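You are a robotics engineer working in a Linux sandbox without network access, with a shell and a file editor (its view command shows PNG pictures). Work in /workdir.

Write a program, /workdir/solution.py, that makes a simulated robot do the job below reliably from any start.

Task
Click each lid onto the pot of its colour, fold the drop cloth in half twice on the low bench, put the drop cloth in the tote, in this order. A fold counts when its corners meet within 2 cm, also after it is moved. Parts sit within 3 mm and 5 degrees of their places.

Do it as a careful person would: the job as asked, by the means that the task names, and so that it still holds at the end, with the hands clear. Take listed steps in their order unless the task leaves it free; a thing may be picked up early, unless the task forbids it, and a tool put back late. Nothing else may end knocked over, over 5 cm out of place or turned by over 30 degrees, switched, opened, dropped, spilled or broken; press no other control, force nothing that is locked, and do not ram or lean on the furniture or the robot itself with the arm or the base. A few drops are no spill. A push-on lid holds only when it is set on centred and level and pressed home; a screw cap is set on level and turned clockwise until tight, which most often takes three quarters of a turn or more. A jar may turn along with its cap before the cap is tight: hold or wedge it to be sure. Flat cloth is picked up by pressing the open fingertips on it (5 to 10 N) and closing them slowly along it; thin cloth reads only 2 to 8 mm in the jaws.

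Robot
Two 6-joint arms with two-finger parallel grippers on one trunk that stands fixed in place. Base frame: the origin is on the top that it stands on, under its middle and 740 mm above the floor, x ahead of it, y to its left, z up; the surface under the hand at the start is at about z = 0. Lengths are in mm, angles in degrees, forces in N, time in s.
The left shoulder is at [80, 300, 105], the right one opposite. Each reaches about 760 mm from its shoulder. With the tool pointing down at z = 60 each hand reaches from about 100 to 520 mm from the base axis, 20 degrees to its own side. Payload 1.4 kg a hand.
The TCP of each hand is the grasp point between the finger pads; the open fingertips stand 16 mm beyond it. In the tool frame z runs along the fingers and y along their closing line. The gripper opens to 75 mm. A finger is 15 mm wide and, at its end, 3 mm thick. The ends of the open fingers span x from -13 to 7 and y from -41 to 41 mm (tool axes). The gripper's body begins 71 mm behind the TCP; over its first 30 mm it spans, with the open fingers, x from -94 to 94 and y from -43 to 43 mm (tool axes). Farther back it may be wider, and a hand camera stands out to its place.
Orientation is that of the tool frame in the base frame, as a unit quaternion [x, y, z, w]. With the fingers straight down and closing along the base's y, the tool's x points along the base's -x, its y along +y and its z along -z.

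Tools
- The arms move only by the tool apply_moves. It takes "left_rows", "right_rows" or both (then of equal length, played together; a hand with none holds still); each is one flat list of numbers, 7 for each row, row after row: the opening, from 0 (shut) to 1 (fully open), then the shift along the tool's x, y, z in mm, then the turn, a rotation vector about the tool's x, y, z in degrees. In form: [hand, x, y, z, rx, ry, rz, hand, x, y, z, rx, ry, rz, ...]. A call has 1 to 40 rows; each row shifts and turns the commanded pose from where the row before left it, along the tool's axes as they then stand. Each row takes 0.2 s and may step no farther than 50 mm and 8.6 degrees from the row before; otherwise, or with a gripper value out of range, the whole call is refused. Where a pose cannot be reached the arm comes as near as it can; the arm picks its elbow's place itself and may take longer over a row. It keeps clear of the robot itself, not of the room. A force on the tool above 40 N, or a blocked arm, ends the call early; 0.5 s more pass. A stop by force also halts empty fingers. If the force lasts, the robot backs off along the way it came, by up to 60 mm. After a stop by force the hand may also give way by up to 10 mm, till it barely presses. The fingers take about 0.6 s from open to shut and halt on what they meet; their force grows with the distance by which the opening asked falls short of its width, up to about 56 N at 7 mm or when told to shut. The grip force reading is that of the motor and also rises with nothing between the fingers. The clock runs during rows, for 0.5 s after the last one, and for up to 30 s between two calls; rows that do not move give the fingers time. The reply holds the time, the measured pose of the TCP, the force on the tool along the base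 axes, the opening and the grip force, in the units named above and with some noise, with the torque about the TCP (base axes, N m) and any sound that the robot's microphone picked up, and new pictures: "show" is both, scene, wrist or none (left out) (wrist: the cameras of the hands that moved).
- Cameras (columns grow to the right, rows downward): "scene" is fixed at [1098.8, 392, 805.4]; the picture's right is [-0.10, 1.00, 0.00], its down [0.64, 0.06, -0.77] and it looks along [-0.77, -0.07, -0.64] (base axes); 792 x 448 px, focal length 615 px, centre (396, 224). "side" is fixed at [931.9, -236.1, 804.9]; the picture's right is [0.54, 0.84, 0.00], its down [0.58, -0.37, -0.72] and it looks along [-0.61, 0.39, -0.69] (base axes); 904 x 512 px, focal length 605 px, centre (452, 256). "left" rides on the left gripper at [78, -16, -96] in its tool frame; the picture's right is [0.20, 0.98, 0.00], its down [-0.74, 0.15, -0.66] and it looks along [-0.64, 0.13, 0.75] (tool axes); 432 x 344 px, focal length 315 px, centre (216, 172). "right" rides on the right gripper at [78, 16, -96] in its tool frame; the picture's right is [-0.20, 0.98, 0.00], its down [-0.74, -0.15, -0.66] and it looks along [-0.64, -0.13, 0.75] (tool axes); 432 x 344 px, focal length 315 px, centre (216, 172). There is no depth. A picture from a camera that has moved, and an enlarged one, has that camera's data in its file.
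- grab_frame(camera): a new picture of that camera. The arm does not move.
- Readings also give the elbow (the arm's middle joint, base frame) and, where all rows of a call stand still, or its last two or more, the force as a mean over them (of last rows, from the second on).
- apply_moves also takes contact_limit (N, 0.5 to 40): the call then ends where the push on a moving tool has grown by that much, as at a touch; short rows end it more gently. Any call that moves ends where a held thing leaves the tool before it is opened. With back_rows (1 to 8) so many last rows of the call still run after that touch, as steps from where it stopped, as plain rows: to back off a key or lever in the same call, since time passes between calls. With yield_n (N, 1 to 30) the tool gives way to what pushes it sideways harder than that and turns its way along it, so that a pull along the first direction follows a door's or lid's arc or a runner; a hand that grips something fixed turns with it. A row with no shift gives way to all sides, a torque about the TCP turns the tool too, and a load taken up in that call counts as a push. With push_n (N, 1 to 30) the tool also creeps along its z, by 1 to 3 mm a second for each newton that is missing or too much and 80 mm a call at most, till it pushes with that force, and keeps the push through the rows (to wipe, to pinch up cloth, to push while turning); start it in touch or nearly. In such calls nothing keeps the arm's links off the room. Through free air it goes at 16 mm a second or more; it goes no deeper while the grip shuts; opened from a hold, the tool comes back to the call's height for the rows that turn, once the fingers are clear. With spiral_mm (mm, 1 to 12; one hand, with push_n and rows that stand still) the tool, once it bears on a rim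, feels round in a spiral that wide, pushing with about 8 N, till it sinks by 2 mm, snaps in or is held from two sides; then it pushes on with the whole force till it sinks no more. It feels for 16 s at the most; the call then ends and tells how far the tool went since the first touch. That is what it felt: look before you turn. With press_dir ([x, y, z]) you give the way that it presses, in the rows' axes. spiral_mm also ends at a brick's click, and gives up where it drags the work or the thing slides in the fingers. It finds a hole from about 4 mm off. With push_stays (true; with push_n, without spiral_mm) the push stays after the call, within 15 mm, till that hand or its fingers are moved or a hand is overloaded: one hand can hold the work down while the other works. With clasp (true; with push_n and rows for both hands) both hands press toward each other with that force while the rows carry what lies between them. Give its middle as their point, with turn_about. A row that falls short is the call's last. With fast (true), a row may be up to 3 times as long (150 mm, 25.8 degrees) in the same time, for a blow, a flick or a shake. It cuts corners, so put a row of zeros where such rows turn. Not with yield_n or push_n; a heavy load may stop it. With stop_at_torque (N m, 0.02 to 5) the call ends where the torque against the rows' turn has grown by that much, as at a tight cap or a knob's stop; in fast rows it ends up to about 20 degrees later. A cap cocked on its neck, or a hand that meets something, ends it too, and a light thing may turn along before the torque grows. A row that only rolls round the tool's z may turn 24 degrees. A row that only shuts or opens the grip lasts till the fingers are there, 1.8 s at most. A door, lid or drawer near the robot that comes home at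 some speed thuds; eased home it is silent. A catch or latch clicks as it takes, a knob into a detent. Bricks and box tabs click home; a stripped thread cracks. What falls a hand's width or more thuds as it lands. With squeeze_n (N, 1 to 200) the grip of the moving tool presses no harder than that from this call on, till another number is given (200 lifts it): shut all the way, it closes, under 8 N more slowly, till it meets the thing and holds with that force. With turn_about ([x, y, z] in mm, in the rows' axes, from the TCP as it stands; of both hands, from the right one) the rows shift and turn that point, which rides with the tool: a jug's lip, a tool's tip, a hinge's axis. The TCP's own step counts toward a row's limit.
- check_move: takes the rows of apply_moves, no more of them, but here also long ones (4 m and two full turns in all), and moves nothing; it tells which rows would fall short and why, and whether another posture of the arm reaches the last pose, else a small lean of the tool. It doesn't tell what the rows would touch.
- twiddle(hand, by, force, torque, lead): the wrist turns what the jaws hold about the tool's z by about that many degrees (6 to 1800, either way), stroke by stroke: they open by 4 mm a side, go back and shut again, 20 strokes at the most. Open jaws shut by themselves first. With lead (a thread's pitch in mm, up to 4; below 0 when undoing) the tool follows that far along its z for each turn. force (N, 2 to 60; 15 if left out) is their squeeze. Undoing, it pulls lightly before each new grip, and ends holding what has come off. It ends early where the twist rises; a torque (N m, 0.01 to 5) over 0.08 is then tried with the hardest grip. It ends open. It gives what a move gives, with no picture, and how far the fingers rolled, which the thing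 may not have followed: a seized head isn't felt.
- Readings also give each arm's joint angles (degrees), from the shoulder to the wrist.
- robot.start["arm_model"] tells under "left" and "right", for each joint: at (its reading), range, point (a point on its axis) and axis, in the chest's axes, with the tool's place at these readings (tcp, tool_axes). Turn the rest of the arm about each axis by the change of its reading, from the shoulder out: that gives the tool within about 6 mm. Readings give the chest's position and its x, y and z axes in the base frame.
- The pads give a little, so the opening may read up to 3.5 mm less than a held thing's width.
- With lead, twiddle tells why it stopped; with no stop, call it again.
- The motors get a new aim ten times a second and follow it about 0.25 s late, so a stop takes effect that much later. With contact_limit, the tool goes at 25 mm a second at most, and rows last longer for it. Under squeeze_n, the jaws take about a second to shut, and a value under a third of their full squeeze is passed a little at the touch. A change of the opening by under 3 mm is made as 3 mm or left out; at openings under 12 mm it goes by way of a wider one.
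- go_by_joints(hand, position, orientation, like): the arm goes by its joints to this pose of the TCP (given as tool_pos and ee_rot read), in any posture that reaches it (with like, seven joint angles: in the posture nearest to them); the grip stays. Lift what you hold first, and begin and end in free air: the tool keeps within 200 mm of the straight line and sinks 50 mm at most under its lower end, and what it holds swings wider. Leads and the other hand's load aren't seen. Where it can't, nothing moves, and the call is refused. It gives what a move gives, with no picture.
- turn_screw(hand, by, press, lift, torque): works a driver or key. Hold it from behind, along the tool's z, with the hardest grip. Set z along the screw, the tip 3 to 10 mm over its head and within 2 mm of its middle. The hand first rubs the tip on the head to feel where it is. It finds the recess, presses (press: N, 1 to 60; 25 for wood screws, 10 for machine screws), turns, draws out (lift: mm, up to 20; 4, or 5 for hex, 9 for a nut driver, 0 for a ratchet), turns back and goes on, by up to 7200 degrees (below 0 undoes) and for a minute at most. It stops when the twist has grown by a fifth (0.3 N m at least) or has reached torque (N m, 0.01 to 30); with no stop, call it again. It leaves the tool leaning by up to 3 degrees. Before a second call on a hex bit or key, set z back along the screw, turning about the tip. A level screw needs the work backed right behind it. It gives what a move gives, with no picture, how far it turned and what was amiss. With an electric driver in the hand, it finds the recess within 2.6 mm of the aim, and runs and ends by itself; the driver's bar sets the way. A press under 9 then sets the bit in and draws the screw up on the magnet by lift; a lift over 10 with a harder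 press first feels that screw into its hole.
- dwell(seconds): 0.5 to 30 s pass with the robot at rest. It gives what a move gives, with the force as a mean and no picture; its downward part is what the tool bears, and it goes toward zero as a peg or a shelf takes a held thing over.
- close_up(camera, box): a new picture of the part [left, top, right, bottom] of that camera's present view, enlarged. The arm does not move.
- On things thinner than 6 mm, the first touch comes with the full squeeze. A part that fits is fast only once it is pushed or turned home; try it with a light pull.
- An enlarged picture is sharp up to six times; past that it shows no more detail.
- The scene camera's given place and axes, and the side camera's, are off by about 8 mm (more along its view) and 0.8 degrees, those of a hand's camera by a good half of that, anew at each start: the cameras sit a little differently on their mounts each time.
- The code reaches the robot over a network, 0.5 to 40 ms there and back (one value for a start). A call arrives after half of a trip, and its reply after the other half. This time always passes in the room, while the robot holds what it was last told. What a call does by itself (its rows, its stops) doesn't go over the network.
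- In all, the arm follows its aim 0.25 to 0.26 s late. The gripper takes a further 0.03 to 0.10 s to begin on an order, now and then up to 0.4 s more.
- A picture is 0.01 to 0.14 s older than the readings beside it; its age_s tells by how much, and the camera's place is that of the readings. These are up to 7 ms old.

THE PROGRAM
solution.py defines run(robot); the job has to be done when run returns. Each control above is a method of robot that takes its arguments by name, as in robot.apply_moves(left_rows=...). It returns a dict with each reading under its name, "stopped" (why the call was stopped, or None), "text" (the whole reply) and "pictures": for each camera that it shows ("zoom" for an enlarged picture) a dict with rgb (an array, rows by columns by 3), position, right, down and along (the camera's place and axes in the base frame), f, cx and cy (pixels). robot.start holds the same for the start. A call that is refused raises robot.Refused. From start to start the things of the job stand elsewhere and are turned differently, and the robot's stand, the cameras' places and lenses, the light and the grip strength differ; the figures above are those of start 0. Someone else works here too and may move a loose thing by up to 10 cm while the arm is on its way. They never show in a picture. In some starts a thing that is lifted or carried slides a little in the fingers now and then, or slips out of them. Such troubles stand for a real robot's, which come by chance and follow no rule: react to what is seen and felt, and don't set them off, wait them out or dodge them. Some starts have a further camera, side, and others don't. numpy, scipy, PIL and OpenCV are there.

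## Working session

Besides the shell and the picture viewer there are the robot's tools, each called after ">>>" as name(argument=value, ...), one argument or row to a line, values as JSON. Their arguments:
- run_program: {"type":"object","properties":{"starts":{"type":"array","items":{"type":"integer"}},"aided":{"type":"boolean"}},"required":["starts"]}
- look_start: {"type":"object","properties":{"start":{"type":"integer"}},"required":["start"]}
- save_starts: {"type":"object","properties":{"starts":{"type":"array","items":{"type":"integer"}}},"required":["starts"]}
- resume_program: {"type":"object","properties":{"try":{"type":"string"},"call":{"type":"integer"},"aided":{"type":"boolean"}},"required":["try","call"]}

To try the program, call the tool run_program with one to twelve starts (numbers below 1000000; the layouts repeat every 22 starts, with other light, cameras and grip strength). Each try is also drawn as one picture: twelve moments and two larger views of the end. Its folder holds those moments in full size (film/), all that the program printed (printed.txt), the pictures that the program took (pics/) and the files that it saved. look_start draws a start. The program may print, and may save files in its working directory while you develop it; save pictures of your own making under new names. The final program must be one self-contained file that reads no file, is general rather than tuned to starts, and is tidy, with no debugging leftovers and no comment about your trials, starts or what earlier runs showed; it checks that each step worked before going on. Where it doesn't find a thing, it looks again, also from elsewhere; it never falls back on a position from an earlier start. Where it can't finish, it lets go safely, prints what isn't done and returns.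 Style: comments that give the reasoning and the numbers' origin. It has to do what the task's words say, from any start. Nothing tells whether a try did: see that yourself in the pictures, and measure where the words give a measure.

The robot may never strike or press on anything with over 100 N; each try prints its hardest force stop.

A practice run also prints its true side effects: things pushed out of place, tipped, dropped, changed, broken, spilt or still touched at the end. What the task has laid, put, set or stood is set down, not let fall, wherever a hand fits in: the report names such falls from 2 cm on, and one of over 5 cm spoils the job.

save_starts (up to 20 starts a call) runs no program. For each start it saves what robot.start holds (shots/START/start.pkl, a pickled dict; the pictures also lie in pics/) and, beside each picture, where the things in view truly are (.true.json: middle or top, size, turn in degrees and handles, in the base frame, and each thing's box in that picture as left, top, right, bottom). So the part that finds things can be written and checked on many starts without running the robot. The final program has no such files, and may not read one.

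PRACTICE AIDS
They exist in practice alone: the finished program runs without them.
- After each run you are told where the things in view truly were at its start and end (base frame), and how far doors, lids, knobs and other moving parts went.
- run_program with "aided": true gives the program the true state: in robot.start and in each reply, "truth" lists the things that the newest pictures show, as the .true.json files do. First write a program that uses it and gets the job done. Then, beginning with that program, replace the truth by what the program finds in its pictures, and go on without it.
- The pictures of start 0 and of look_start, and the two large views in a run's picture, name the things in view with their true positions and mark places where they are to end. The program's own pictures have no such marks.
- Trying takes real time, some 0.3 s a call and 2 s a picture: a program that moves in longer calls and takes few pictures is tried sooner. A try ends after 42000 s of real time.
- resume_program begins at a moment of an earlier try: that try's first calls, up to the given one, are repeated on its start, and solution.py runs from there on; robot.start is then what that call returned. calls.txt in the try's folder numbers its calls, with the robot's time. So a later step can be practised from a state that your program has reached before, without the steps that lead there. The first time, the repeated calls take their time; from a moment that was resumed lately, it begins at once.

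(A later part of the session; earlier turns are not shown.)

```bash
cd /workdir && cat src/a_core.py src/b_motion.py
```

```text
import itertools
from functools import cached_property

import cv2
import numpy as np
from scipy.ndimage import map_coordinates
from scipy.optimize import linear_sum_assignment
from scipy.spatial.transform import Rotation

# ----------------------------------------------------------------------------
# Geometry (mm and radians; base frame, the bench top is z = 0)
# ----------------------------------------------------------------------------

DEG = np.pi / 180
UP = np.array([0.0, 0.0, 1.0])
DOWN = np.diag([-1.0, 1.0, -1.0])  # tool axes: fingers down, closing along y


class Trouble(Exception):
    """A step has not worked; the text says why."""


def unit(v):
    v = np.asarray(v, float)
    return v / np.maximum(np.linalg.norm(v, axis=-1, keepdims=True), 1e-9)


def norm(v):
    return np.linalg.norm(v, axis=-1)


def turn(axis, angle):
    """Rotation matrices about coordinate axis 0, 1 or 2."""
    angle = np.asarray(angle, float)
    i, j = (axis + 1) % 3, (axis + 2) % 3
    m = np.zeros(angle.shape + (3, 3))
    m[..., axis, axis] = 1
    m[..., i, i] = m[..., j, j] = np.cos(angle)
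    m[..., j, i] = np.sin(angle)
    m[..., i, j] = -np.sin(angle)
    return m


def from_rotvec(v):
    return Rotation.from_rotvec(v).as_matrix()


def to_rotvec(m):
    return Rotation.from_matrix(m).as_rotvec()


def heading(v):
    v = np.asarray(v, float)
    return np.arctan2(v[..., 1], v[..., 0])


def along(angle):
    """Level unit vectors with these headings."""
    angle = np.asarray(angle, float)
    return np.stack([np.cos(angle), np.sin(angle), 0 * angle], -1)


def wrap(angle):
    return (angle + np.pi) % (2 * np.pi) - np.pi


def at_height(p, z):
    p = np.asarray(p, float)
    return np.stack([p[..., 0], p[..., 1], z + 0 * p[..., 0]], -1)


def tool_axes(yaw, lean=0.0, swing=0.0):
    """The hand turned by yaw about the vertical, its tips leant ahead about the
    closing line and swung sideways."""
    return turn(2, yaw) @ turn(1, -np.asarray(lean, float)) @ turn(0, swing) @ DOWN


def grid(*axes):
    return [a.ravel() for a in np.meshgrid(*axes, indexing="ij")]


def box_corners(centre, half):
    signs = np.array(list(itertools.product((-1, 1), repeat=3)))
    return np.asarray(centre, float) + signs * half


class Unknown:
    """Numbers for the pictures to settle: what is expected, and how far off they may be."""

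    def __init__(self, give, expected=0.0):
        self.give = np.array(give, float)
        self.expected = np.zeros(len(give)) + expected
        self.value = self.expected.copy()


class View:
    """A picture with its pinhole camera; axes has the rows right, down, along."""

    def __init__(self, picture):
        self.rgb = picture["rgb"]
        self.size = np.array(self.rgb.shape[1::-1])
        self.f = picture["f"]
        self.centre = np.array([picture["cx"], picture["cy"]]) - 0.5
        u, _, v = np.linalg.svd([picture["right"], picture["down"], picture["along"]])
        self.told = np.array(picture["position"], float), u @ v
        self.place, self.axes = self.told

    def pixel(self, points):
        q = (np.asarray(points, float) - self.place) @ self.axes.T
        return self.centre + self.f * q[..., :2] / np.maximum(q[..., 2:], 1.0)

    def ray(self, pixels):
        xy = (np.asarray(pixels, float) - self.centre) / self.f
        return unit(np.concatenate([xy, np.ones_like(xy[..., :1])], -1) @ self.axes)

    def on_level(self, pixels, z):
        d = self.ray(pixels)
        return self.place + d * ((z - self.place[2]) / np.minimum(d[..., 2], -1e-3))[..., None]

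    def shows(self, points, border=2):
        u = self.pixel(points)
        return np.all((u > border) & (u < self.size - 1 - border), -1)

    def sample(self, image, points):
        """The image's values at these places in the room, 0 outside the picture."""
        u = self.pixel(points)
        return map_coordinates(image, [u[..., 1], u[..., 0]], order=1)

    def mm_per_pixel(self, point):
        return norm(point - self.place) / self.f


# ----------------------------------------------------------------------------
# One arm: kinematics, the error of its readings, its bulk
# ----------------------------------------------------------------------------

# Link sizes from robot.start["arm_model"]. The six angles are base yaw, shoulder,
# elbow, wrist pitch, wrist swing and roll, all 0 with the upper arm upright and
# the fingers down.
SHOULDER_OUT, UPPER_ARM, FOREARM, WRIST_DROP = 20.0, 264.0, np.array([245.0, 0, 60]), 74.0
WRIST_TO_TCP = np.array([44.0, 0, 166.3])
TIP = np.array([3.0, 0, 16])  # middle of the fingers' ends, tool axes
JAW = 75.0
# Joint springs in N mm per radian, from motor torque over lag when pressing.
STIFFNESS = np.array([80.0, 80, 80, 10, 10, 10]) * 1000
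BACKLASH = 0.25 * DEG  # of the base joint, behind its encoder
USUAL_POSTURE = np.array([0, 22, -10, -12, 0, 0]) * DEG


class Arm:
    def __init__(self, name, reply):
        self.name = name
        self.side = 1 if name == "left" else -1
        yaw = sorted([148 * self.side, -173 * self.side])
        # The elbow is kept 12 degrees short of straight, where the arm is singular.
        self.low = np.array([yaw[0], -88, -64, -178, -88, -118]) * DEG
        self.high = np.array([yaw[1], 118, 85, -2, 88, 118]) * DEG
        # Found by the survey: joint offsets (6), their slopes over the angle (6), the shift (3)
        # and turn (3) of the camera on its mount, and the TCP's error in the usual posture (3).
        # That error is small however large the offsets are, so they shift the base against it.
        self.errors = Unknown(np.repeat([3 * DEG, 0.7 * DEG, 5, 0.5 * DEG, 5], [6, 6, 3, 3, 3]))
        self.lever = np.zeros((3, 6))
        self.lever = self.jacobian(USUAL_POSTURE, self.forward(USUAL_POSTURE)[0])
        self.blur = 6.0  # how far the fingers may be from where its camera expects them
        self.local = np.zeros(6)  # what the latest close look adds to the error model
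        self.slack = 0.0
        self.read(reply)
        self.aim = self.reading.copy()  # what the motors are told
        self.lead = np.zeros(6)  # the part of the aim that only overcomes friction
        self.grip = min(self.opening / JAW, 1.0)
        self.wish = DOWN  # the tool's axes while it carries cloth, as far as the joints allow

    @property
    def drift(self):
        return self.errors.value[18:] - self.lever @ self.errors.value[:6]

    @property
    def base(self):
        return self.drift + [60, 300 * self.side, 105]

    def read(self, reply):
        place = reply[self.name + "_tool_pos"] + self.drift
        axes = Rotation.from_quat(reply[self.name + "_ee_rot"]).as_matrix()
        self.reading = self.inverse(place, axes, clip=True)
        self.opening = reply[self.name + "_opening"]
        self.squeeze = reply[self.name + "_gripper_force"]

    def chain(self, q):
        """Points on the six joints and the TCP, the joints' axes, and the tool's axes."""
        q = np.asarray(q, float)
        r1 = turn(2, q[..., 0])
        r2 = r1 @ turn(1, q[..., 1])
        r3 = r2 @ turn(1, q[..., 2])
        r4 = r3 @ turn(1, q[..., 3])
        r5 = r4 @ turn(0, q[..., 4])
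        tool = r5 @ turn(2, q[..., 5]) @ DOWN
        base = self.base
        shoulder = base + SHOULDER_OUT * r1[..., 0]
        elbow = shoulder + UPPER_ARM * r2[..., 2]
        pitch = elbow + r3 @ FOREARM
        wrist = pitch - WRIST_DROP * r4[..., 2]
        points = [base + 0 * wrist, shoulder, elbow, pitch, wrist, wrist,
                  wrist + tool @ WRIST_TO_TCP]
        axes = [r1[..., 2], r1[..., 1], r1[..., 1], r1[..., 1], r4[..., 0], r5[..., 2]]
        return np.stack(points, -2), np.stack(axes, -2), tool

    def forward(self, q):
        points, _, tool = self.chain(q)
        return points[..., 6, :], tool

    def inverse(self, place, tool, clip=False):
        """Joint angles, elbow up, for TCP poses; NaN where the arm is too short."""
        wrist = place - tool @ WRIST_TO_TCP - self.base
        yaw = heading(wrist)
        m = turn(2, -yaw) @ tool @ DOWN
        pitch = np.arctan2(m[..., 0, 2], m[..., 2, 2])
        out = norm(wrist[..., :2]) - SHOULDER_OUT + WRIST_DROP * np.sin(pitch)
        up = wrist[..., 2] + WRIST_DROP * np.cos(pitch)
        fore = norm(FOREARM)
        cos = (out ** 2 + up ** 2 - UPPER_ARM ** 2 - fore ** 2) / (2 * UPPER_ARM * fore)
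        bend = np.arccos(np.clip(cos, -1, 1))
        if not clip:
            bend = np.where(np.abs(cos) > 1, np.nan, bend)
        shoulder = np.arctan2(out, up) - np.arctan2(fore * np.sin(bend),
                                                    UPPER_ARM + fore * np.cos(bend))
        elbow = bend - np.arctan2(FOREARM[0], FOREARM[2])
        return np.stack([yaw, shoulder, elbow, pitch - shoulder - elbow,
                         np.arcsin(np.clip(-m[..., 1, 2], -1, 1)),
                         np.arctan2(m[..., 1, 0], m[..., 1, 1])], -1)

    def for_tip(self, tip, tool):
        return self.inverse(tip - tool @ TIP, tool)

    def true_angles(self, reading):
        offset, slope = self.errors.value[:12].reshape(2, 6)
        return reading + offset + slope * (reading - USUAL_POSTURE)

    def read_angles(self, q):
        offset, slope = self.errors.value[:12].reshape(2, 6)
        return (q - self.local - offset + slope * USUAL_POSTURE) / (1 + slope)

    @property
    def q(self):
        """Where the links truly are."""
        return self.true_angles(self.reading) + self.local - [self.slack, 0, 0, 0, 0, 0]

    @property
    def pose(self):
        return self.forward(self.q)

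    @property
    def tip(self):
        place, tool = self.pose
        return place + tool @ TIP

    def room_in_joints(self, q):
        """The least angle to a joint's end; negative where q is out of reach."""
        reading = self.read_angles(q)
        room = np.minimum(reading - self.low, self.high - reading).min(-1)
        return np.where(np.isnan(room), -1.0, room)

    def friction(self, q):
        """How far each joint trails a slow aim. Measured by moving to and fro: the
        shoulder's share grows with the arm's reach, as its load does."""
        reach = norm((self.chain(q)[0][..., 3, :] - self.base)[..., :2])
        trail = np.zeros(np.shape(q)) + [0.2, 0, 0.8, 0.8, 0.9, 0.8]
        trail[..., 1] = np.clip(reach / 500 + 0.3, 0.5, 1.4)
        return trail * DEG

    def jacobian(self, q, point):
        points, axes, _ = self.chain(q)
        return np.cross(axes, point - points[:6]).T

    def hand_bulk(self, opening):
        """Spheres (x, y, z, radius; tool axes) that fill fingers, body and camera."""
        spheres = [(78, -16 * self.side, -100, 17), (40, -8 * self.side, -110, 10),
                   (-44, 0, -105, 34), (-44, 0, -150, 34)]
        for sign in (-1, 1):
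            # A finger is a wedge: (z, its two edges in x, its thickness).
            for z, back, front, thick in ((14.5, 0, 5, 3), (6, -6, 5, 5), (-4, -13, 4, 7),
                                          (-18, -23, 2, 11), (-35, -36, -2, 18),
                                          (-55, -62, -8, 26)):
                for x in (back, front):
                    spheres.append((x, sign * (opening + thick) / 2, z, thick / 2))
            spheres += [(x, sign * y, -80, 13) for x in (-80, -45, -10)
                        for y in (20, max(40, opening / 2 + 22))]
        return np.array(spheres, float)

    def bulk(self, q, opening=None):
        """Centres and radii of spheres that fill the arm; the links' come first."""
        points, axes, tool = self.chain(q)
        shoulder, elbow, pitch, wrist = (points[..., i, :] for i in (1, 2, 3, 4))
        links = [shoulder + (elbow - shoulder) * t for t in (0, 0.25, 0.5, 0.75, 1)]
        links += [elbow + (pitch - elbow) * t for t in (0.25, 0.5, 0.75, 1)]
        links += [wrist, wrist + 50 * axes[..., 4, :]]
        hand = self.hand_bulk(self.grip * JAW if opening is None else opening)
        placed = points[..., 6:, :] + hand[:, :3] @ np.swapaxes(tool, -1, -2)
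        radii = np.r_[50, 40, 40, 42, 52, 45, 42, 42, 48, 36, 36, hand[:, 3]]
        return np.concatenate([np.stack(links, -2), placed], -2), radii


LINK_SPHERES = 11
# The spheres of Arm.bulk in convex groups: links, the hand's body, then the two fingers.
ARM_PARTS = [np.r_[0:5], np.r_[4:9], np.r_[8:11], np.r_[9:11, 13:15, 27:33, 45:51],
             np.r_[11:13], np.r_[15:27], np.r_[33:45]]



# ----------------------------------------------------------------------------
# Moving the arms
# ----------------------------------------------------------------------------

ROW_SHIFT, ROW_TURN = 49.0, 8.4 * DEG  # just under what apply_moves allows


def joint_line(q0, q1):
    steps = int(np.abs(q1 - q0).max() / (1.5 * DEG)) + 2
    return np.linspace(q0, q1, steps)


def pose_line(pose0, pose1, steps=None):
    """Places and tool axes on the straight way between two poses."""
    (p0, r0), (p1, r1) = pose0, pose1
    rotvec = to_rotvec(r0.T @ r1)
    steps = steps or int(max(norm(p1 - p0) / 5, norm(rotvec) / (1.5 * DEG))) + 2
    t = np.linspace(0, 1, steps)[:, None]
    return p0 + (p1 - p0) * t, r0 @ from_rotvec(rotvec * t)


def box_distance(points, centre, yaw, half):
    local = np.abs((points - centre) @ turn(2, yaw)) - half
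    return norm(np.maximum(local, 0)) + np.minimum(local.max(-1), 0)


def post_distance(points, centre, radius, top):
    """Distance to an upright cylinder that stands on the bench."""
    out = norm(points[..., :2] - centre[:2]) - radius
    up = points[..., 2] - top
    return np.hypot(np.maximum(out, 0), np.maximum(up, 0)) + np.minimum(np.maximum(out, up), 0)


class Mover:
    """Plays paths of true joint angles, and knows what the arms may run into."""

    def __init__(self, robot):
        self.robot = robot
        self.reply = robot.start
        self.left, self.right = Arm("left", robot.start), Arm("right", robot.start)
        self.arms = (self.left, self.right)
        self.things = []  # each has a method distance(points)
        self.sounds = ""

    def other(self, arm):
        return self.right if arm is self.left else self.left

    # -- clearance ------------------------------------------------------------

    def clearance(self, arm, q, opening=None, ignore=(), touch=0.0):
        """The arm's least gap to the things, the bench and the robot's fixed parts. The
        fingertips' gap to the bench counts as wider by touch."""
        q = np.nan_to_num(q)
        centres, radii = arm.bulk(q, opening)
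        gap = centres[..., 2] + touch * (radii < 6)
        for thing in self.things:
            if thing not in ignore:
                gap = np.minimum(gap, thing.distance(centres))
        # The trunk is a post on a foot. A higher bench with bottles stands behind it. The
        # radii include the 25 mm or so by which check_move keeps off the robot's own parts.
        origin = np.zeros(3)
        gap = np.minimum(gap, post_distance(centres, origin, 85, 115))
        gap = np.minimum(gap, post_distance(centres, origin, 50, 1500))
        gap = np.minimum(gap, centres[..., 0] + 140)
        gap = np.minimum(gap, post_distance(centres, self.other(arm).base, 75, 170))
        own = post_distance(centres[..., LINK_SPHERES:, :], arm.base, 78, 170)
        upper = norm(centres[..., LINK_SPHERES:, None, :] - centres[..., None, 1:4, :])
        own = np.minimum(own, upper.min(-1) - 62)
        # The two spheres at the shoulder never leave the arm's own foot.
        return np.minimum((gap - radii)[..., 2:].min(-1), (own - radii[LINK_SPHERES:]).min(-1))

    def gap_between(self, arm, q, q_other=None):
        """The least gap between this arm at q and the other one."""
        other = self.other(arm)
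        a, ra = arm.bulk(np.nan_to_num(q))
        b, rb = other.bulk(other.q if q_other is None else np.nan_to_num(q_other))
        keep = (ra > 8) | (ra < 2)  # the fingers' middles add nothing here
        d = norm(a[..., keep, None, :] - b[..., None, keep, :]) - ra[keep, None] - rb[keep]
        return d.min((-1, -2)) - 30  # the robot refuses to bring its arms nearer

    def is_free(self, arm, q, gap=15.0, **options):
        q = np.asarray(q)
        free = np.atleast_1d(arm.room_in_joints(q) > 2.5 * DEG)
        q = np.atleast_2d(q)
        if free.any():
            free[free] = self.clearance(arm, q[free], **options) > gap
        if free.any():
            free[free] = self.gap_between(arm, q[free]) > 15
        return free

    # -- playing rows ---------------------------------------------------------

    def send(self, aims, grips=None):
        """Takes each arm's aims, one a row. False if the robot stopped on the way."""
        count = len(next(iter(aims.values())))
        poses = {arm: arm.forward(np.vstack([arm.aim, aims[arm]])) for arm in aims}
        rows = {arm: [] for arm in aims}
        for k in range(count):
            steps = {arm: (p[k + 1] - p[k], to_rotvec(r[k].T @ r[k + 1]))
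                     for arm, (p, r) in poses.items()}
            parts = int(max(max(norm(shift) / ROW_SHIFT, norm(rotvec) / ROW_TURN)
                            for shift, rotvec in steps.values())) + 1
            for arm, (shift, rotvec) in steps.items():
                if grips and arm in grips:
                    arm.grip = float(np.clip(grips[arm][k], 0, 1))
                for i in range(parts):
                    axes = poses[arm][1][k] @ from_rotvec(rotvec * i / parts)
                    rows[arm].append([arm.grip, *(shift @ axes / parts), *(rotvec / parts / DEG)])
        for first in range(0, len(next(iter(rows.values()))), 40):
            self.take(self.robot.apply_moves(**{
                arm.name + "_rows": np.round(rows[arm][first:first + 40], 4).ravel().tolist()
                for arm in rows}))
            if self.reply["stopped"] or "out of reach" in self.reply["text"]:
                for arm in aims:
                    self.reset_aim(arm)
                return False
        for arm in aims:
            arm.aim = np.array(aims[arm][-1])
        return True

    def reset_aim(self, arm):
        """After a stop the robot's own aim is unknown. Going to where the hand is sets it."""
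        try:
            self.take(self.robot.go_by_joints(
                hand=arm.name, position=self.reply[arm.name + "_tool_pos"],
                orientation=self.reply[arm.name + "_ee_rot"]))
        except self.robot.Refused:
            pass
        arm.aim, arm.lead = arm.reading.copy(), np.zeros(6)

    def take(self, reply):
        self.reply = reply
        self.sounds += " ".join(line for line in reply["text"].split("\n") if "heard" in line)
        for arm in self.arms:
            arm.read(reply)

    def follow(self, paths, speed=180.0, rest=0):
        """Plays paths of true joint angles (of equal length) together, at this speed of
        the TCP in mm/s, easing in and out. Each joint's aim leads by its friction."""
        cost = 0
        for arm, path in paths.items():
            if arm.room_in_joints(path).min() < min(arm.room_in_joints(arm.q), 0) - 0.5 * DEG:
                raise Trouble(f"the {arm.name} arm cannot reach")
            place, tool = arm.forward(path)
            angle = norm(to_rotvec(np.swapaxes(tool[:-1], 1, 2) @ tool[1:]))
            angle = np.maximum(angle, np.abs(np.diff(path, axis=0)).max(1) / 1.5)
            cost = np.maximum(cost, np.maximum(norm(np.diff(place, axis=0)) / (0.2 * speed),
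                                               angle / (DEG * np.clip(speed / 25, 3, 7.5))))
        cost = np.r_[0, np.cumsum(cost + 1e-9)]
        count = int(cost[-1] + 2.5)
        pace = np.minimum(1, np.minimum(np.arange(1, count + 1) / 2, np.arange(count, 0, -1) / 3))
        marks = np.cumsum(pace) / pace.sum() * cost[-1]
        aims = {}
        for arm, path in paths.items():
            wanted = arm.read_angles(np.stack([np.interp(marks, cost, j) for j in path.T], 1))
            trail = arm.friction(wanted)
            trail[:, 0] += BACKLASH
            now = arm.reading - [arm.slack, 0, 0, 0, 0, 0]
            # What friction does not explain of the present lag is sag; it holds nearby.
            sag = np.clip(arm.aim - arm.reading - arm.lead, -1.5 * DEG, 1.5 * DEG)
            leads = []
            for step, most in zip(np.diff(np.vstack([now, wanted]), axis=0), trail):
                # The lead builds up over the first half degree of a joint's travel.
                arm.lead = np.clip(arm.lead + 4 * step, -most, most)
                arm.slack = np.clip(arm.slack + 4 * step[0], -BACKLASH, BACKLASH)
                leads.append(arm.lead)
            fade = np.exp(-norm(wanted - now) / (40 * DEG))[:, None]
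            aims[arm] = np.clip(wanted + leads + sag * fade, arm.low, arm.high)
            aims[arm] = np.vstack([aims[arm]] + [aims[arm][-1]] * rest)
        return self.send(aims)

    def wait(self, arm, rows=2):
        return self.send({arm: [arm.aim] * rows})

    def set_jaws(self, openings, rows=1):
        """Brings the jaws of these arms to these widths in so many rows."""
        grips = {arm: np.linspace(arm.grip, width / JAW, rows + 1)[1:]
                 for arm, width in openings.items()}
        return self.send({arm: [arm.aim] * rows for arm in openings}, grips)

    def straight(self, arm, place, tool=None, speed=120.0, rest=0):
        pose = arm.pose
        line = pose_line(pose, (place, pose[1] if tool is None else tool))
        return self.follow({arm: arm.inverse(*line)}, speed, rest)

    def nudge(self, arm, shift):
        """A small, exact shift of the fingertips by the three big joints. A joint that turns
        back must first wind its spring through the friction; that is done in parts, so that
        it does not overshoot."""
        step = np.linalg.solve(arm.jacobian(arm.q, arm.tip)[:, :3], shift)
        step[np.abs(step) < 0.04 * DEG] = 0
        way, most = np.sign(step), arm.friction(arm.q)[:3] + [BACKLASH, 0, 0]
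        wound = way * arm.lead[:3] / most
        lead = np.where(way == 0, arm.lead[:3], way * most * np.clip(wound + 0.25, 0.25, 1))
        start, before = arm.aim, arm.reading
        aim = start + np.r_[0.9 * step + lead - arm.lead[:3], 0, 0, 0]
        played = self.send({arm: [start + (aim - start) * t for t in (0.5, 0.85, 1, 1)]})
        moved = (arm.reading - before)[:3]
        slack = np.clip(arm.slack + moved[0], -BACKLASH, BACKLASH)
        moved[0] -= slack - arm.slack
        arm.slack = slack
        arm.lead[:3] = np.where(way * moved > 0.05 * DEG, way * most,
                                np.clip(lead + 0.9 * step, -most, most))
        return played

    def settle(self, arm, tip, tolerance=1.5, tries=4):
        for _ in range(tries):
            error = tip - arm.tip
            pushing = norm(self.reply[arm.name + "_force"]) > 12
            if norm(error) < tolerance or pushing or not self.nudge(arm, error):
                break

    def bear(self, arm, force, rest_aim, rows=3):
        """Winds the joints' springs so that the fingertips push with just this force. A
        plain shift of the soft arm into the work would also drag it sideways."""
        aim = rest_aim + arm.jacobian(arm.q, arm.tip).T @ force / STIFFNESS
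        return self.send({arm: np.linspace(arm.aim, aim, rows + 1)[1:]})

    # -- free travel ----------------------------------------------------------

    def route(self, arm, goal):
        """A clear path to the goal: the straight one in the joints, or over postures
        with the hand raised and drawn in."""
        start = arm.q

        def wide_enough(gaps, way):
            """25 mm, or near an end of the way as much as is there."""
            ends = np.minimum(gaps[0] + 0.1 * way, max(gaps[-1], 4) + 0.1 * (way[-1] - way))
            return np.all(gaps > np.minimum(25, ends - 4))

        def raised(q, shoulder, elbow):
            pitch = min(-8 * DEG, q[1:4].sum() - (shoulder + elbow) * DEG)
            return np.r_[q[0], shoulder * DEG, elbow * DEG, pitch, 0.5 * q[4], q[5]]

        def lifted(q, by):
            return q - np.array([0, by, by, -by / 2, 0, 0]) * DEG

        options = [[]]
        for by in (6, 12, 20):
            options += [[lifted((start + goal) / 2, by)], [lifted(start, by), lifted(goal, by)]]
        for posture in ((0, -15), (-20, 0), (-35, 15)):
            high = [raised(start, *posture), raised(goal, *posture)]
            options += [high, [lifted(start, 8), *high, lifted(goal, 8)]]
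        for vias in options:
            stops = [start, *(np.clip(v, arm.low + 6 * DEG, arm.high - 6 * DEG) for v in vias), goal]
            path = np.vstack([joint_line(a, b) for a, b in zip(stops, stops[1:])])
            way = np.r_[0, np.cumsum(norm(np.diff(arm.forward(path)[0], axis=0)))]
            if (wide_enough(self.clearance(arm, path), way)
                    and wide_enough(self.gap_between(arm, path), way)):
                return path
        return None

    def travel(self, arm, goal, speed=240.0, rest=0):
        for _ in range(2):
            path = self.route(arm, goal)
            if path is None:
                raise Trouble(f"no clear way for the {arm.name} arm")
            if self.follow({arm: path}, speed, rest):
                return
        raise Trouble(f"the {arm.name} arm was stopped: {self.reply['stopped']}")
```

```bash
cd /workdir && cat src/c_sight.py
```

```text
# ----------------------------------------------------------------------------
# Seeing the coloured things: outlines are matched in pictures, and one least
# squares fit settles the things' places and the errors of cameras and arms.
# ----------------------------------------------------------------------------

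# Hue, its spread and the least saturation. Yellow is narrow: bare wood lies next to it.
HUES = {"red": (358, 22, 0.40), "yellow": (52, 11, 0.55),
        "green": (135, 40, 0.28), "blue": (220, 22, 0.42)}
RING = along(np.linspace(0, 2 * np.pi, 48, endpoint=False))


def colour_scores(rgb):
    hsv = cv2.cvtColor(cv2.GaussianBlur(rgb.astype(np.float32) / 255, (0, 0), 0.7),
                       cv2.COLOR_RGB2HSV)
    lit = np.clip(hsv[..., 2] / 0.08 - 1, 0, 1)
    return {name: (np.clip(2 - 1.3 * np.abs((hsv[..., 0] - hue + 180) % 360 - 180) / spread, 0, 1)
                   * np.clip((hsv[..., 1] - saturation) / 0.25 + 0.5, 0, 1) * lit)
            for name, (hue, spread, saturation) in HUES.items()}


def colour_tints(rgb):
    """How far each pixel leans to each colour, above what bare wood shows. Unlike the
    scores, this still steps at an outline under glare or in deep shade."""
    r, g, b = np.moveaxis(cv2.GaussianBlur(rgb.astype(np.float32), (0, 0), 0.7), 2, 0)
    total = r + g + b + 50
    return {"red": np.maximum((r - g - 0.5 * np.maximum(g - b, 0)) / total, -0.03),
            "yellow": np.maximum((np.minimum(r, g) - b) / total, 0.07),
            "green": np.maximum((g - np.maximum(r, b)) / total, -0.01),
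            "blue": np.maximum((b - np.maximum(r, g)) / total, 0.0)}


def shifts(directions):
    """Twists (speed at the origin, turn; one a column) of shifts along these rows."""
    return np.vstack([directions.T, 0 * directions.T])


def turns(axes, points):
    """Twists of turns about axes through points."""
    return np.vstack([np.cross(points, axes).T, axes.T])


class Shot(View):
    """A view that knows where the arms hide things."""

    def __init__(self, picture):
        super().__init__(picture)
        self.hidden = np.zeros(self.rgb.shape[:2], np.uint8)

    @cached_property
    def scores(self):
        return colour_scores(self.rgb)

    @cached_property
    def tints(self):
        return {colour: tint + 0.04 * self.scores[colour]
                for colour, tint in colour_tints(self.rgb).items()}

    def hide(self, centres, radii, parts):
        depth = (centres - self.place) @ self.axes[2]
        rim = RING[::4] @ self.axes
        for part in parts:
            part = part[depth[part] > 15]
            if len(part):
                pixels = self.pixel(centres[part, None] + radii[part, None, None] * rim)
                pixels = np.clip(pixels, -9000, 9000).reshape(-1, 2).astype(np.int32)
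                cv2.fillConvexPoly(self.hidden, cv2.convexHull(pixels), 1)

    def sees(self, points):
        return self.shows(points) & (self.sample(self.hidden, points) == 0)


class FixedShot(Shot):
    def __init__(self, picture, errors, arms):
        super().__init__(picture)
        self.errors = errors
        self.update()
        for arm in arms:
            centres, radii = arm.bulk(arm.q)
            self.hide(centres, radii + 12, ARM_PARTS)

    def update(self):
        (place, axes), error = self.told, self.errors.value
        self.place = place + error[:3] @ axes
        self.axes = axes @ from_rotvec(error[3:] @ axes).T
        self.twists = {self.errors: np.hstack([shifts(axes), turns(axes, self.place)])}


class HandShot(Shot):
    # What the joints are off in one picture, beyond the arm's error model.
    PLAY = np.array([0.15, 0.06, 0.06, 0.08, 0.08, 0.08]) * DEG

    def __init__(self, picture, arm, other):
        super().__init__(picture)
        self.arm, self.reading, self.slack = arm, arm.reading.copy(), arm.slack
        self.opening = arm.opening
        self.play = Unknown(self.PLAY)
        place, tool = arm.forward(arm.reading)
        self.mount = (self.told[0] + arm.drift - place) @ tool, self.told[1] @ tool
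        self.update()
        centres, radii = arm.bulk(arm.q, arm.opening)
        self.hide(centres, radii + arm.blur, ARM_PARTS[-2:])
        centres, radii = other.bulk(other.q)
        self.hide(centres, radii + 12, ARM_PARTS)

    def update(self):
        errors = self.arm.errors
        self.q = self.arm.true_angles(self.reading) - [self.slack, 0, 0, 0, 0, 0] + self.play.value
        points, axes, self.tool = self.arm.chain(self.q)
        self.tcp = points[6]
        self.place = self.tcp + self.tool @ (self.mount[0] + errors.value[12:15])
        self.axes = self.mount[1] @ (self.tool @ from_rotvec(errors.value[15:18])).T
        joints = turns(axes, points[:6])
        self.twists = {self.play: joints, errors: np.hstack(
            [joints - shifts(self.arm.lever.T), joints * (self.reading - USUAL_POSTURE),
             shifts(self.tool.T), turns(self.tool.T, self.place), shifts(np.eye(3))])}


class Body:
    """A thing of one colour. Its pose is the middle of its foot and a rotation vector."""

    def __init__(self, colour, place, give, yaw=0.0):
        self.colour, self.yaw = colour, yaw
        self.pose = Unknown(give, np.r_[place, 0, 0, 0])

    @property
    def place(self):
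        return self.pose.value[:3]

    @property
    def axes(self):
        return from_rotvec(self.pose.value[3:]) @ turn(2, self.yaw)

    @property
    def twists(self):
        return {self.pose: np.hstack([shifts(np.eye(3)), turns(np.eye(3), self.place)])}

    def hides(self, points, eye):
        """Whether the thing, taken as an upright cylinder, is in the way to the eye."""
        way = eye - points
        last = np.maximum((self.place[2] + self.HEIGHT + 1 - points[:, 2]) / way[:, 2], 0)
        first = np.clip((self.place[2] - 1 - points[:, 2]) / way[:, 2], 0, last)
        nearest = ((self.place - points) * way)[:, :2].sum(1) / norm(way[:, :2]) ** 2
        passing = points + way * np.clip(nearest, first, last)[:, None]
        return (norm((passing - self.place)[:, :2]) < self.RADIUS + 2) & (last > 0)

    def distance(self, points):
        top = self.place[2] + self.HEIGHT + self.RADIUS * norm(self.axes[:2, 2])
        return post_distance(points, self.place, self.RADIUS, top)

    @staticmethod
    def arc(radius, z, chosen, up=0):
        """Points, tangents and the ways out of the colour, of part of a level circle."""
        ring = RING[chosen]
        return radius * ring + z * UP, np.cross(UP, ring), 0 * ring + up * UP if up else ring


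# Sizes of the things, fitted to views from all round. Lids and pots stand on a board.
BOARD_TOP = 12.0


class Lid(Body):
    RADIUS, HEIGHT = 24.8, 13.0
    GIVE = [50, 50, 8, 12 * DEG, 12 * DEG, 1e-4]  # it may lean over the board's edge
    LEVELS = (BOARD_TOP, 0.0, 50.0)  # on the board, on the bench, on the pots

    def settle(self):
        """A lid that is nearly level at the board's height lies flat on it."""
        if abs(self.place[2] - BOARD_TOP) < 3 and norm(self.pose.value[3:]) < 11 * DEG:
            self.pose.expected[2] = BOARD_TOP
            self.pose.give[2:5] = 0.3, 0.3 * DEG, 0.3 * DEG

    def outline(self, eye):
        front = RING @ unit(eye * [1, 1, 0]) - self.RADIUS / max(norm(eye[:2]), 1)
        return [self.arc(self.RADIUS, self.HEIGHT, front < -0.1),
                self.arc(self.RADIUS, 1.4, front > 0.25)]

    @classmethod
    def pattern(cls, towards):
        """Points in and round the colour, for an eye that lies this way."""
        front = (RING[::3] @ towards > 0)[:, None]
        inside = np.vstack([RING[::4] * 20, RING[::12] * 9]) + cls.HEIGHT * UP
        return inside, RING[::3] * (cls.RADIUS + 6) + np.where(front, 0, cls.HEIGHT) * UP


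class Pot(Body):
    """White, with a coloured band low on its wall and paint below its rim."""
    RADIUS, BORE, HEIGHT, PAINT, BAND = 21.25, 18.9, 42.0, 34.4, (8.7, 27.4)
    LEVELS = (BOARD_TOP,)
    GIVE = [50, 50, 0.3, 0.2 * DEG, 0.2 * DEG, 1e-4]

    def outline(self, eye):
        front = RING @ unit(eye * [1, 1, 0])
        wall = front - self.RADIUS / max(norm(eye[:2]), 1) > 0.3
        # The near rim hides this much of the paint.
        shade = (self.HEIGHT - self.PAINT) * norm(eye[:2]) / (eye[2] - self.HEIGHT) / self.BORE / 2
        return [self.arc(self.BORE, self.HEIGHT, front > shade + 0.2),
                self.arc(self.BORE, self.PAINT, front < -shade - 0.1),
                self.arc(self.RADIUS, self.BAND[1], wall, 1),
                self.arc(self.RADIUS, self.BAND[0], wall, -1)]

    @classmethod
    def pattern(cls, towards):
        front = along(heading(towards) + np.array([-0.7, -0.25, 0.25, 0.7]))
        inside = [RING[::8] * 9 - 4 * towards + cls.PAINT * UP, front * cls.RADIUS + 21 * UP]
        return np.vstack(inside), np.vstack([front * cls.RADIUS + 37 * UP,
                                             RING[::6] * (cls.RADIUS + 1) + cls.HEIGHT * UP])


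class Tote(Body):
    HALF, HEIGHT, WALL, FLOOR = np.array([155.0, 120]), 60.0, 6.0, 4.0
    GIVE = [50, 50, 0.3, 0.1 * DEG, 0.1 * DEG, 20 * DEG]

    def outline(self, eye):
        parts = []
        for k, out in enumerate(RING[::12]):
            way = np.cross(UP, out)
            wall, length = self.HALF[k % 2], self.HALF[1 - k % 2]
            z = 0 if eye @ out > wall else self.HEIGHT
            points = out * wall + z * UP + np.linspace(-0.8, 0.8, 16)[:, None] * length * way
            parts.append((points, 0 * points + way, 0 * points + out))
        return parts

    @classmethod
    def pattern(cls, towards):
        x, y = grid(np.linspace(-1, 1, 5), np.linspace(-1, 1, 5))
        edge = np.maximum(np.abs(x), np.abs(y)) == 1
        inside = np.c_[np.c_[x, y] * (cls.HALF - 12), 0 * x + cls.HEIGHT]
        outside = np.c_[np.c_[x, y] * (cls.HALF + 12), 0 * x][edge]
        outside[outside @ towards < 0, 2] = cls.HEIGHT
        return inside, outside

    def hides(self, points, eye):
        return np.zeros(len(points), bool)

    def distance(self, points):
        """To the walls and the floor: a hand may go inside."""
        yaw = heading(self.axes[:, 0])
        solid = box_distance(points, self.place, yaw, np.r_[self.HALF, self.HEIGHT])
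        hollow = box_distance(points, self.place + (500 + self.FLOOR) * UP, yaw,
                              np.r_[self.HALF - self.WALL, 500])
        above = np.maximum(points[..., 2] - self.HEIGHT, 0)
        return np.maximum(solid, np.where(hollow < 0, np.hypot(hollow, above), -np.inf))


def pattern_fit(shot, colour, kind, places, yaw=0.0):
    """How well such a thing at each of these places explains the picture, up to 1."""
    axes = turn(2, yaw)
    inside, outside = kind.pattern(unit((shot.place - places.mean(0)) * [1, 1, 0]) @ axes)
    score = shot.scores[colour]
    return (shot.sample(score, places[:, None] + inside @ axes.T).mean(1)
            - shot.sample(score, places[:, None] + outside @ axes.T).mean(1))


class Sighting:
    """Pixels that belong to points of a body; each counts across its edge only."""

    def __init__(self, shot, body, points, pixels, normals, noise=1.0):
        self.shot, self.body, self.noise = shot, body, noise
        self.points, self.pixels, self.normals = points, pixels, normals
        self.visible = len(points)  # how many points of the outline were in sight

    @property
    def share(self):
        return len(self.points) / self.visible

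    def misfit(self):
        shot, body = self.shot, self.body
        points = body.place + self.points @ body.axes.T
        pixels = shot.pixel(points)
        depth = (points - shot.place) @ shot.axes[2]
        slope = np.c_[self.normals * shot.f, -((pixels - shot.centre) * self.normals).sum(1)]
        slope = slope @ shot.axes / (depth[:, None] * self.noise)
        wrench = np.hstack([slope, np.cross(points, slope)])
        parts = {unknown: wrench @ twist for unknown, twist in body.twists.items()}
        for unknown, twist in shot.twists.items():
            parts[unknown] = parts.get(unknown, 0) - wrench @ twist
        return ((pixels - self.pixels) * self.normals).sum(1) / self.noise, parts

    @classmethod
    def of_points(cls, shot, body, points, pixels, noise):
        return cls(shot, body, np.repeat(points, 2, 0), np.repeat(pixels, 2, 0),
                   np.tile(np.eye(2), (len(points), 1)), noise)


def match_outline(shot, body, others, reach):
    """Seeks the body's colour edge within so many mm of where it is expected."""
    reach = np.clip(reach / shot.mm_per_pixel(body.place), 2, 40)
    axes = body.axes
    local, tangents, outward = (np.vstack(part) for part in
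                                zip(*body.outline((shot.place - body.place) @ axes)))
    points = body.place + local @ axes.T
    visible = shot.sees(points)
    for other in others:
        if other is not body:
            visible &= ~other.hides(points, shot.place)
    if visible.sum() < 6:
        return None
    local, points = local[visible], points[visible]
    pixels = shot.pixel(points)
    normals = unit(shot.pixel(points + 0.1 * tangents[visible] @ axes.T) - pixels)[:, ::-1] * [1, -1]
    out = shot.pixel(points + 0.1 * outward[visible] @ axes.T) - pixels
    normals *= np.sign((out * normals).sum(1))[:, None]

    def profile(image, steps):
        u = pixels[:, None] + steps[..., None] * normals[:, None]
        return map_coordinates(image, [u[..., 1], u[..., 0]], float, order=1, mode="nearest")

    steps = np.arange(-reach - 1.5, reach + 1.6, 0.5)
    score = profile(shot.tints[body.colour], steps)
    drop, steps = score[:, :-6] - score[:, 6:], steps[3:-3]
    best = (drop * (1 - 0.3 * (steps / reach) ** 2)).argmax(1)
    good = drop[np.arange(len(best)), best] > 0.035
    # The tint is not linear, which would shift the edge: place it halfway between the raw colours.
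    fine = steps[best, None] + np.linspace(-2.5, 2.5, 11)
    rgb = np.stack([profile(shot.rgb[..., c], fine) for c in range(3)], -1)
    contrast = rgb[:, :1] - rgb[:, -1:]
    inner = ((rgb - rgb[:, -1:]) * contrast).sum(-1) / (norm(contrast) ** 2 + 1)
    edge = fine[:, 0] + 0.5 * (np.clip(inner, 0, 1).sum(1) - 0.5)
    found = pixels + edge[:, None] * normals
    # From afar, blur runs neighbouring edges together.
    noise = max(1.0, reach / 4, (shot.mm_per_pixel(body.place) / 1.4) ** 2)
    sighting = Sighting(shot, body, local[good], found[good], normals[good], noise)
    sighting.visible = len(good)
    return sighting


def match_all(shot, bodies, reach, others=()):
    found = (match_outline(shot, body, [*bodies, *others], reach) for body in bodies)
    return [s for s in found if s and s.share > 0.3]


def adjust(sightings, unknowns, rounds=3):
    """Gauss-Newton on these unknowns, with little weight on stray edges."""
    ends = np.cumsum([len(u.give) for u in unknowns])
    columns = {u: np.arange(end - len(u.give), end) for u, end in zip(unknowns, ends)}
    give = np.concatenate([u.give for u in unknowns])
    shots = {s.shot for s in sightings}
    for _ in range(rounds):
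        normal = np.eye(len(give))
        pull = np.concatenate([u.expected - u.value for u in unknowns]) / give
        for sighting in sightings:
            misfit, parts = sighting.misfit()
            parts = {u: part for u, part in parts.items() if u in columns}
            if parts:
                index = np.concatenate([columns[u] for u in parts])
                slopes = np.hstack(list(parts.values())) * give[index]
                weighted = slopes.T / (1 + misfit ** 2)
                normal[np.ix_(index, index)] += weighted @ slopes
                pull[index] -= weighted @ misfit
        step = np.linalg.solve(normal, pull) * give
        for u in unknowns:
            u.value += step[columns[u]]
        for shot in shots:
            shot.update()


def lock_on(shot, bodies, unknowns, reach, others=()):
    """Matches and fits in turn, ever more narrowly. Gives the last sightings."""
    for reach in np.geomspace(reach, 1.5, 4):
        sightings = match_all(shot, bodies, reach, others)
        adjust(sightings, unknowns, 2)
    return sightings


def rough_shift(shot, bodies, reach):
    """Sightings of the bodies' middles, from the shift of the whole picture (up to so many
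    pixels) that best lays their patterns on their colours."""
    steps = np.linspace(-reach, reach, 41)
    offsets = np.stack(grid(steps, steps), 1)
    total = np.zeros(len(offsets))
    for body in bodies:
        pattern = body.pattern(unit((shot.place - body.place) * [1, 1, 0]) @ body.axes)
        for sign, points in zip((1, -1), pattern):
            u = shot.pixel(body.place + points @ body.axes.T) + offsets[:, None]
            total += sign * map_coordinates(shot.scores[body.colour], [u[..., 1], u[..., 0]],
                                            order=1).mean(1)
    best = offsets[(total - 0.1 * norm(offsets) / reach).argmax()]
    return [Sighting.of_points(shot, body, np.zeros((1, 3)), shot.pixel([body.place]) + best,
                               reach / 3)
            for body in bodies if shot.shows(body.place, -reach)]
```

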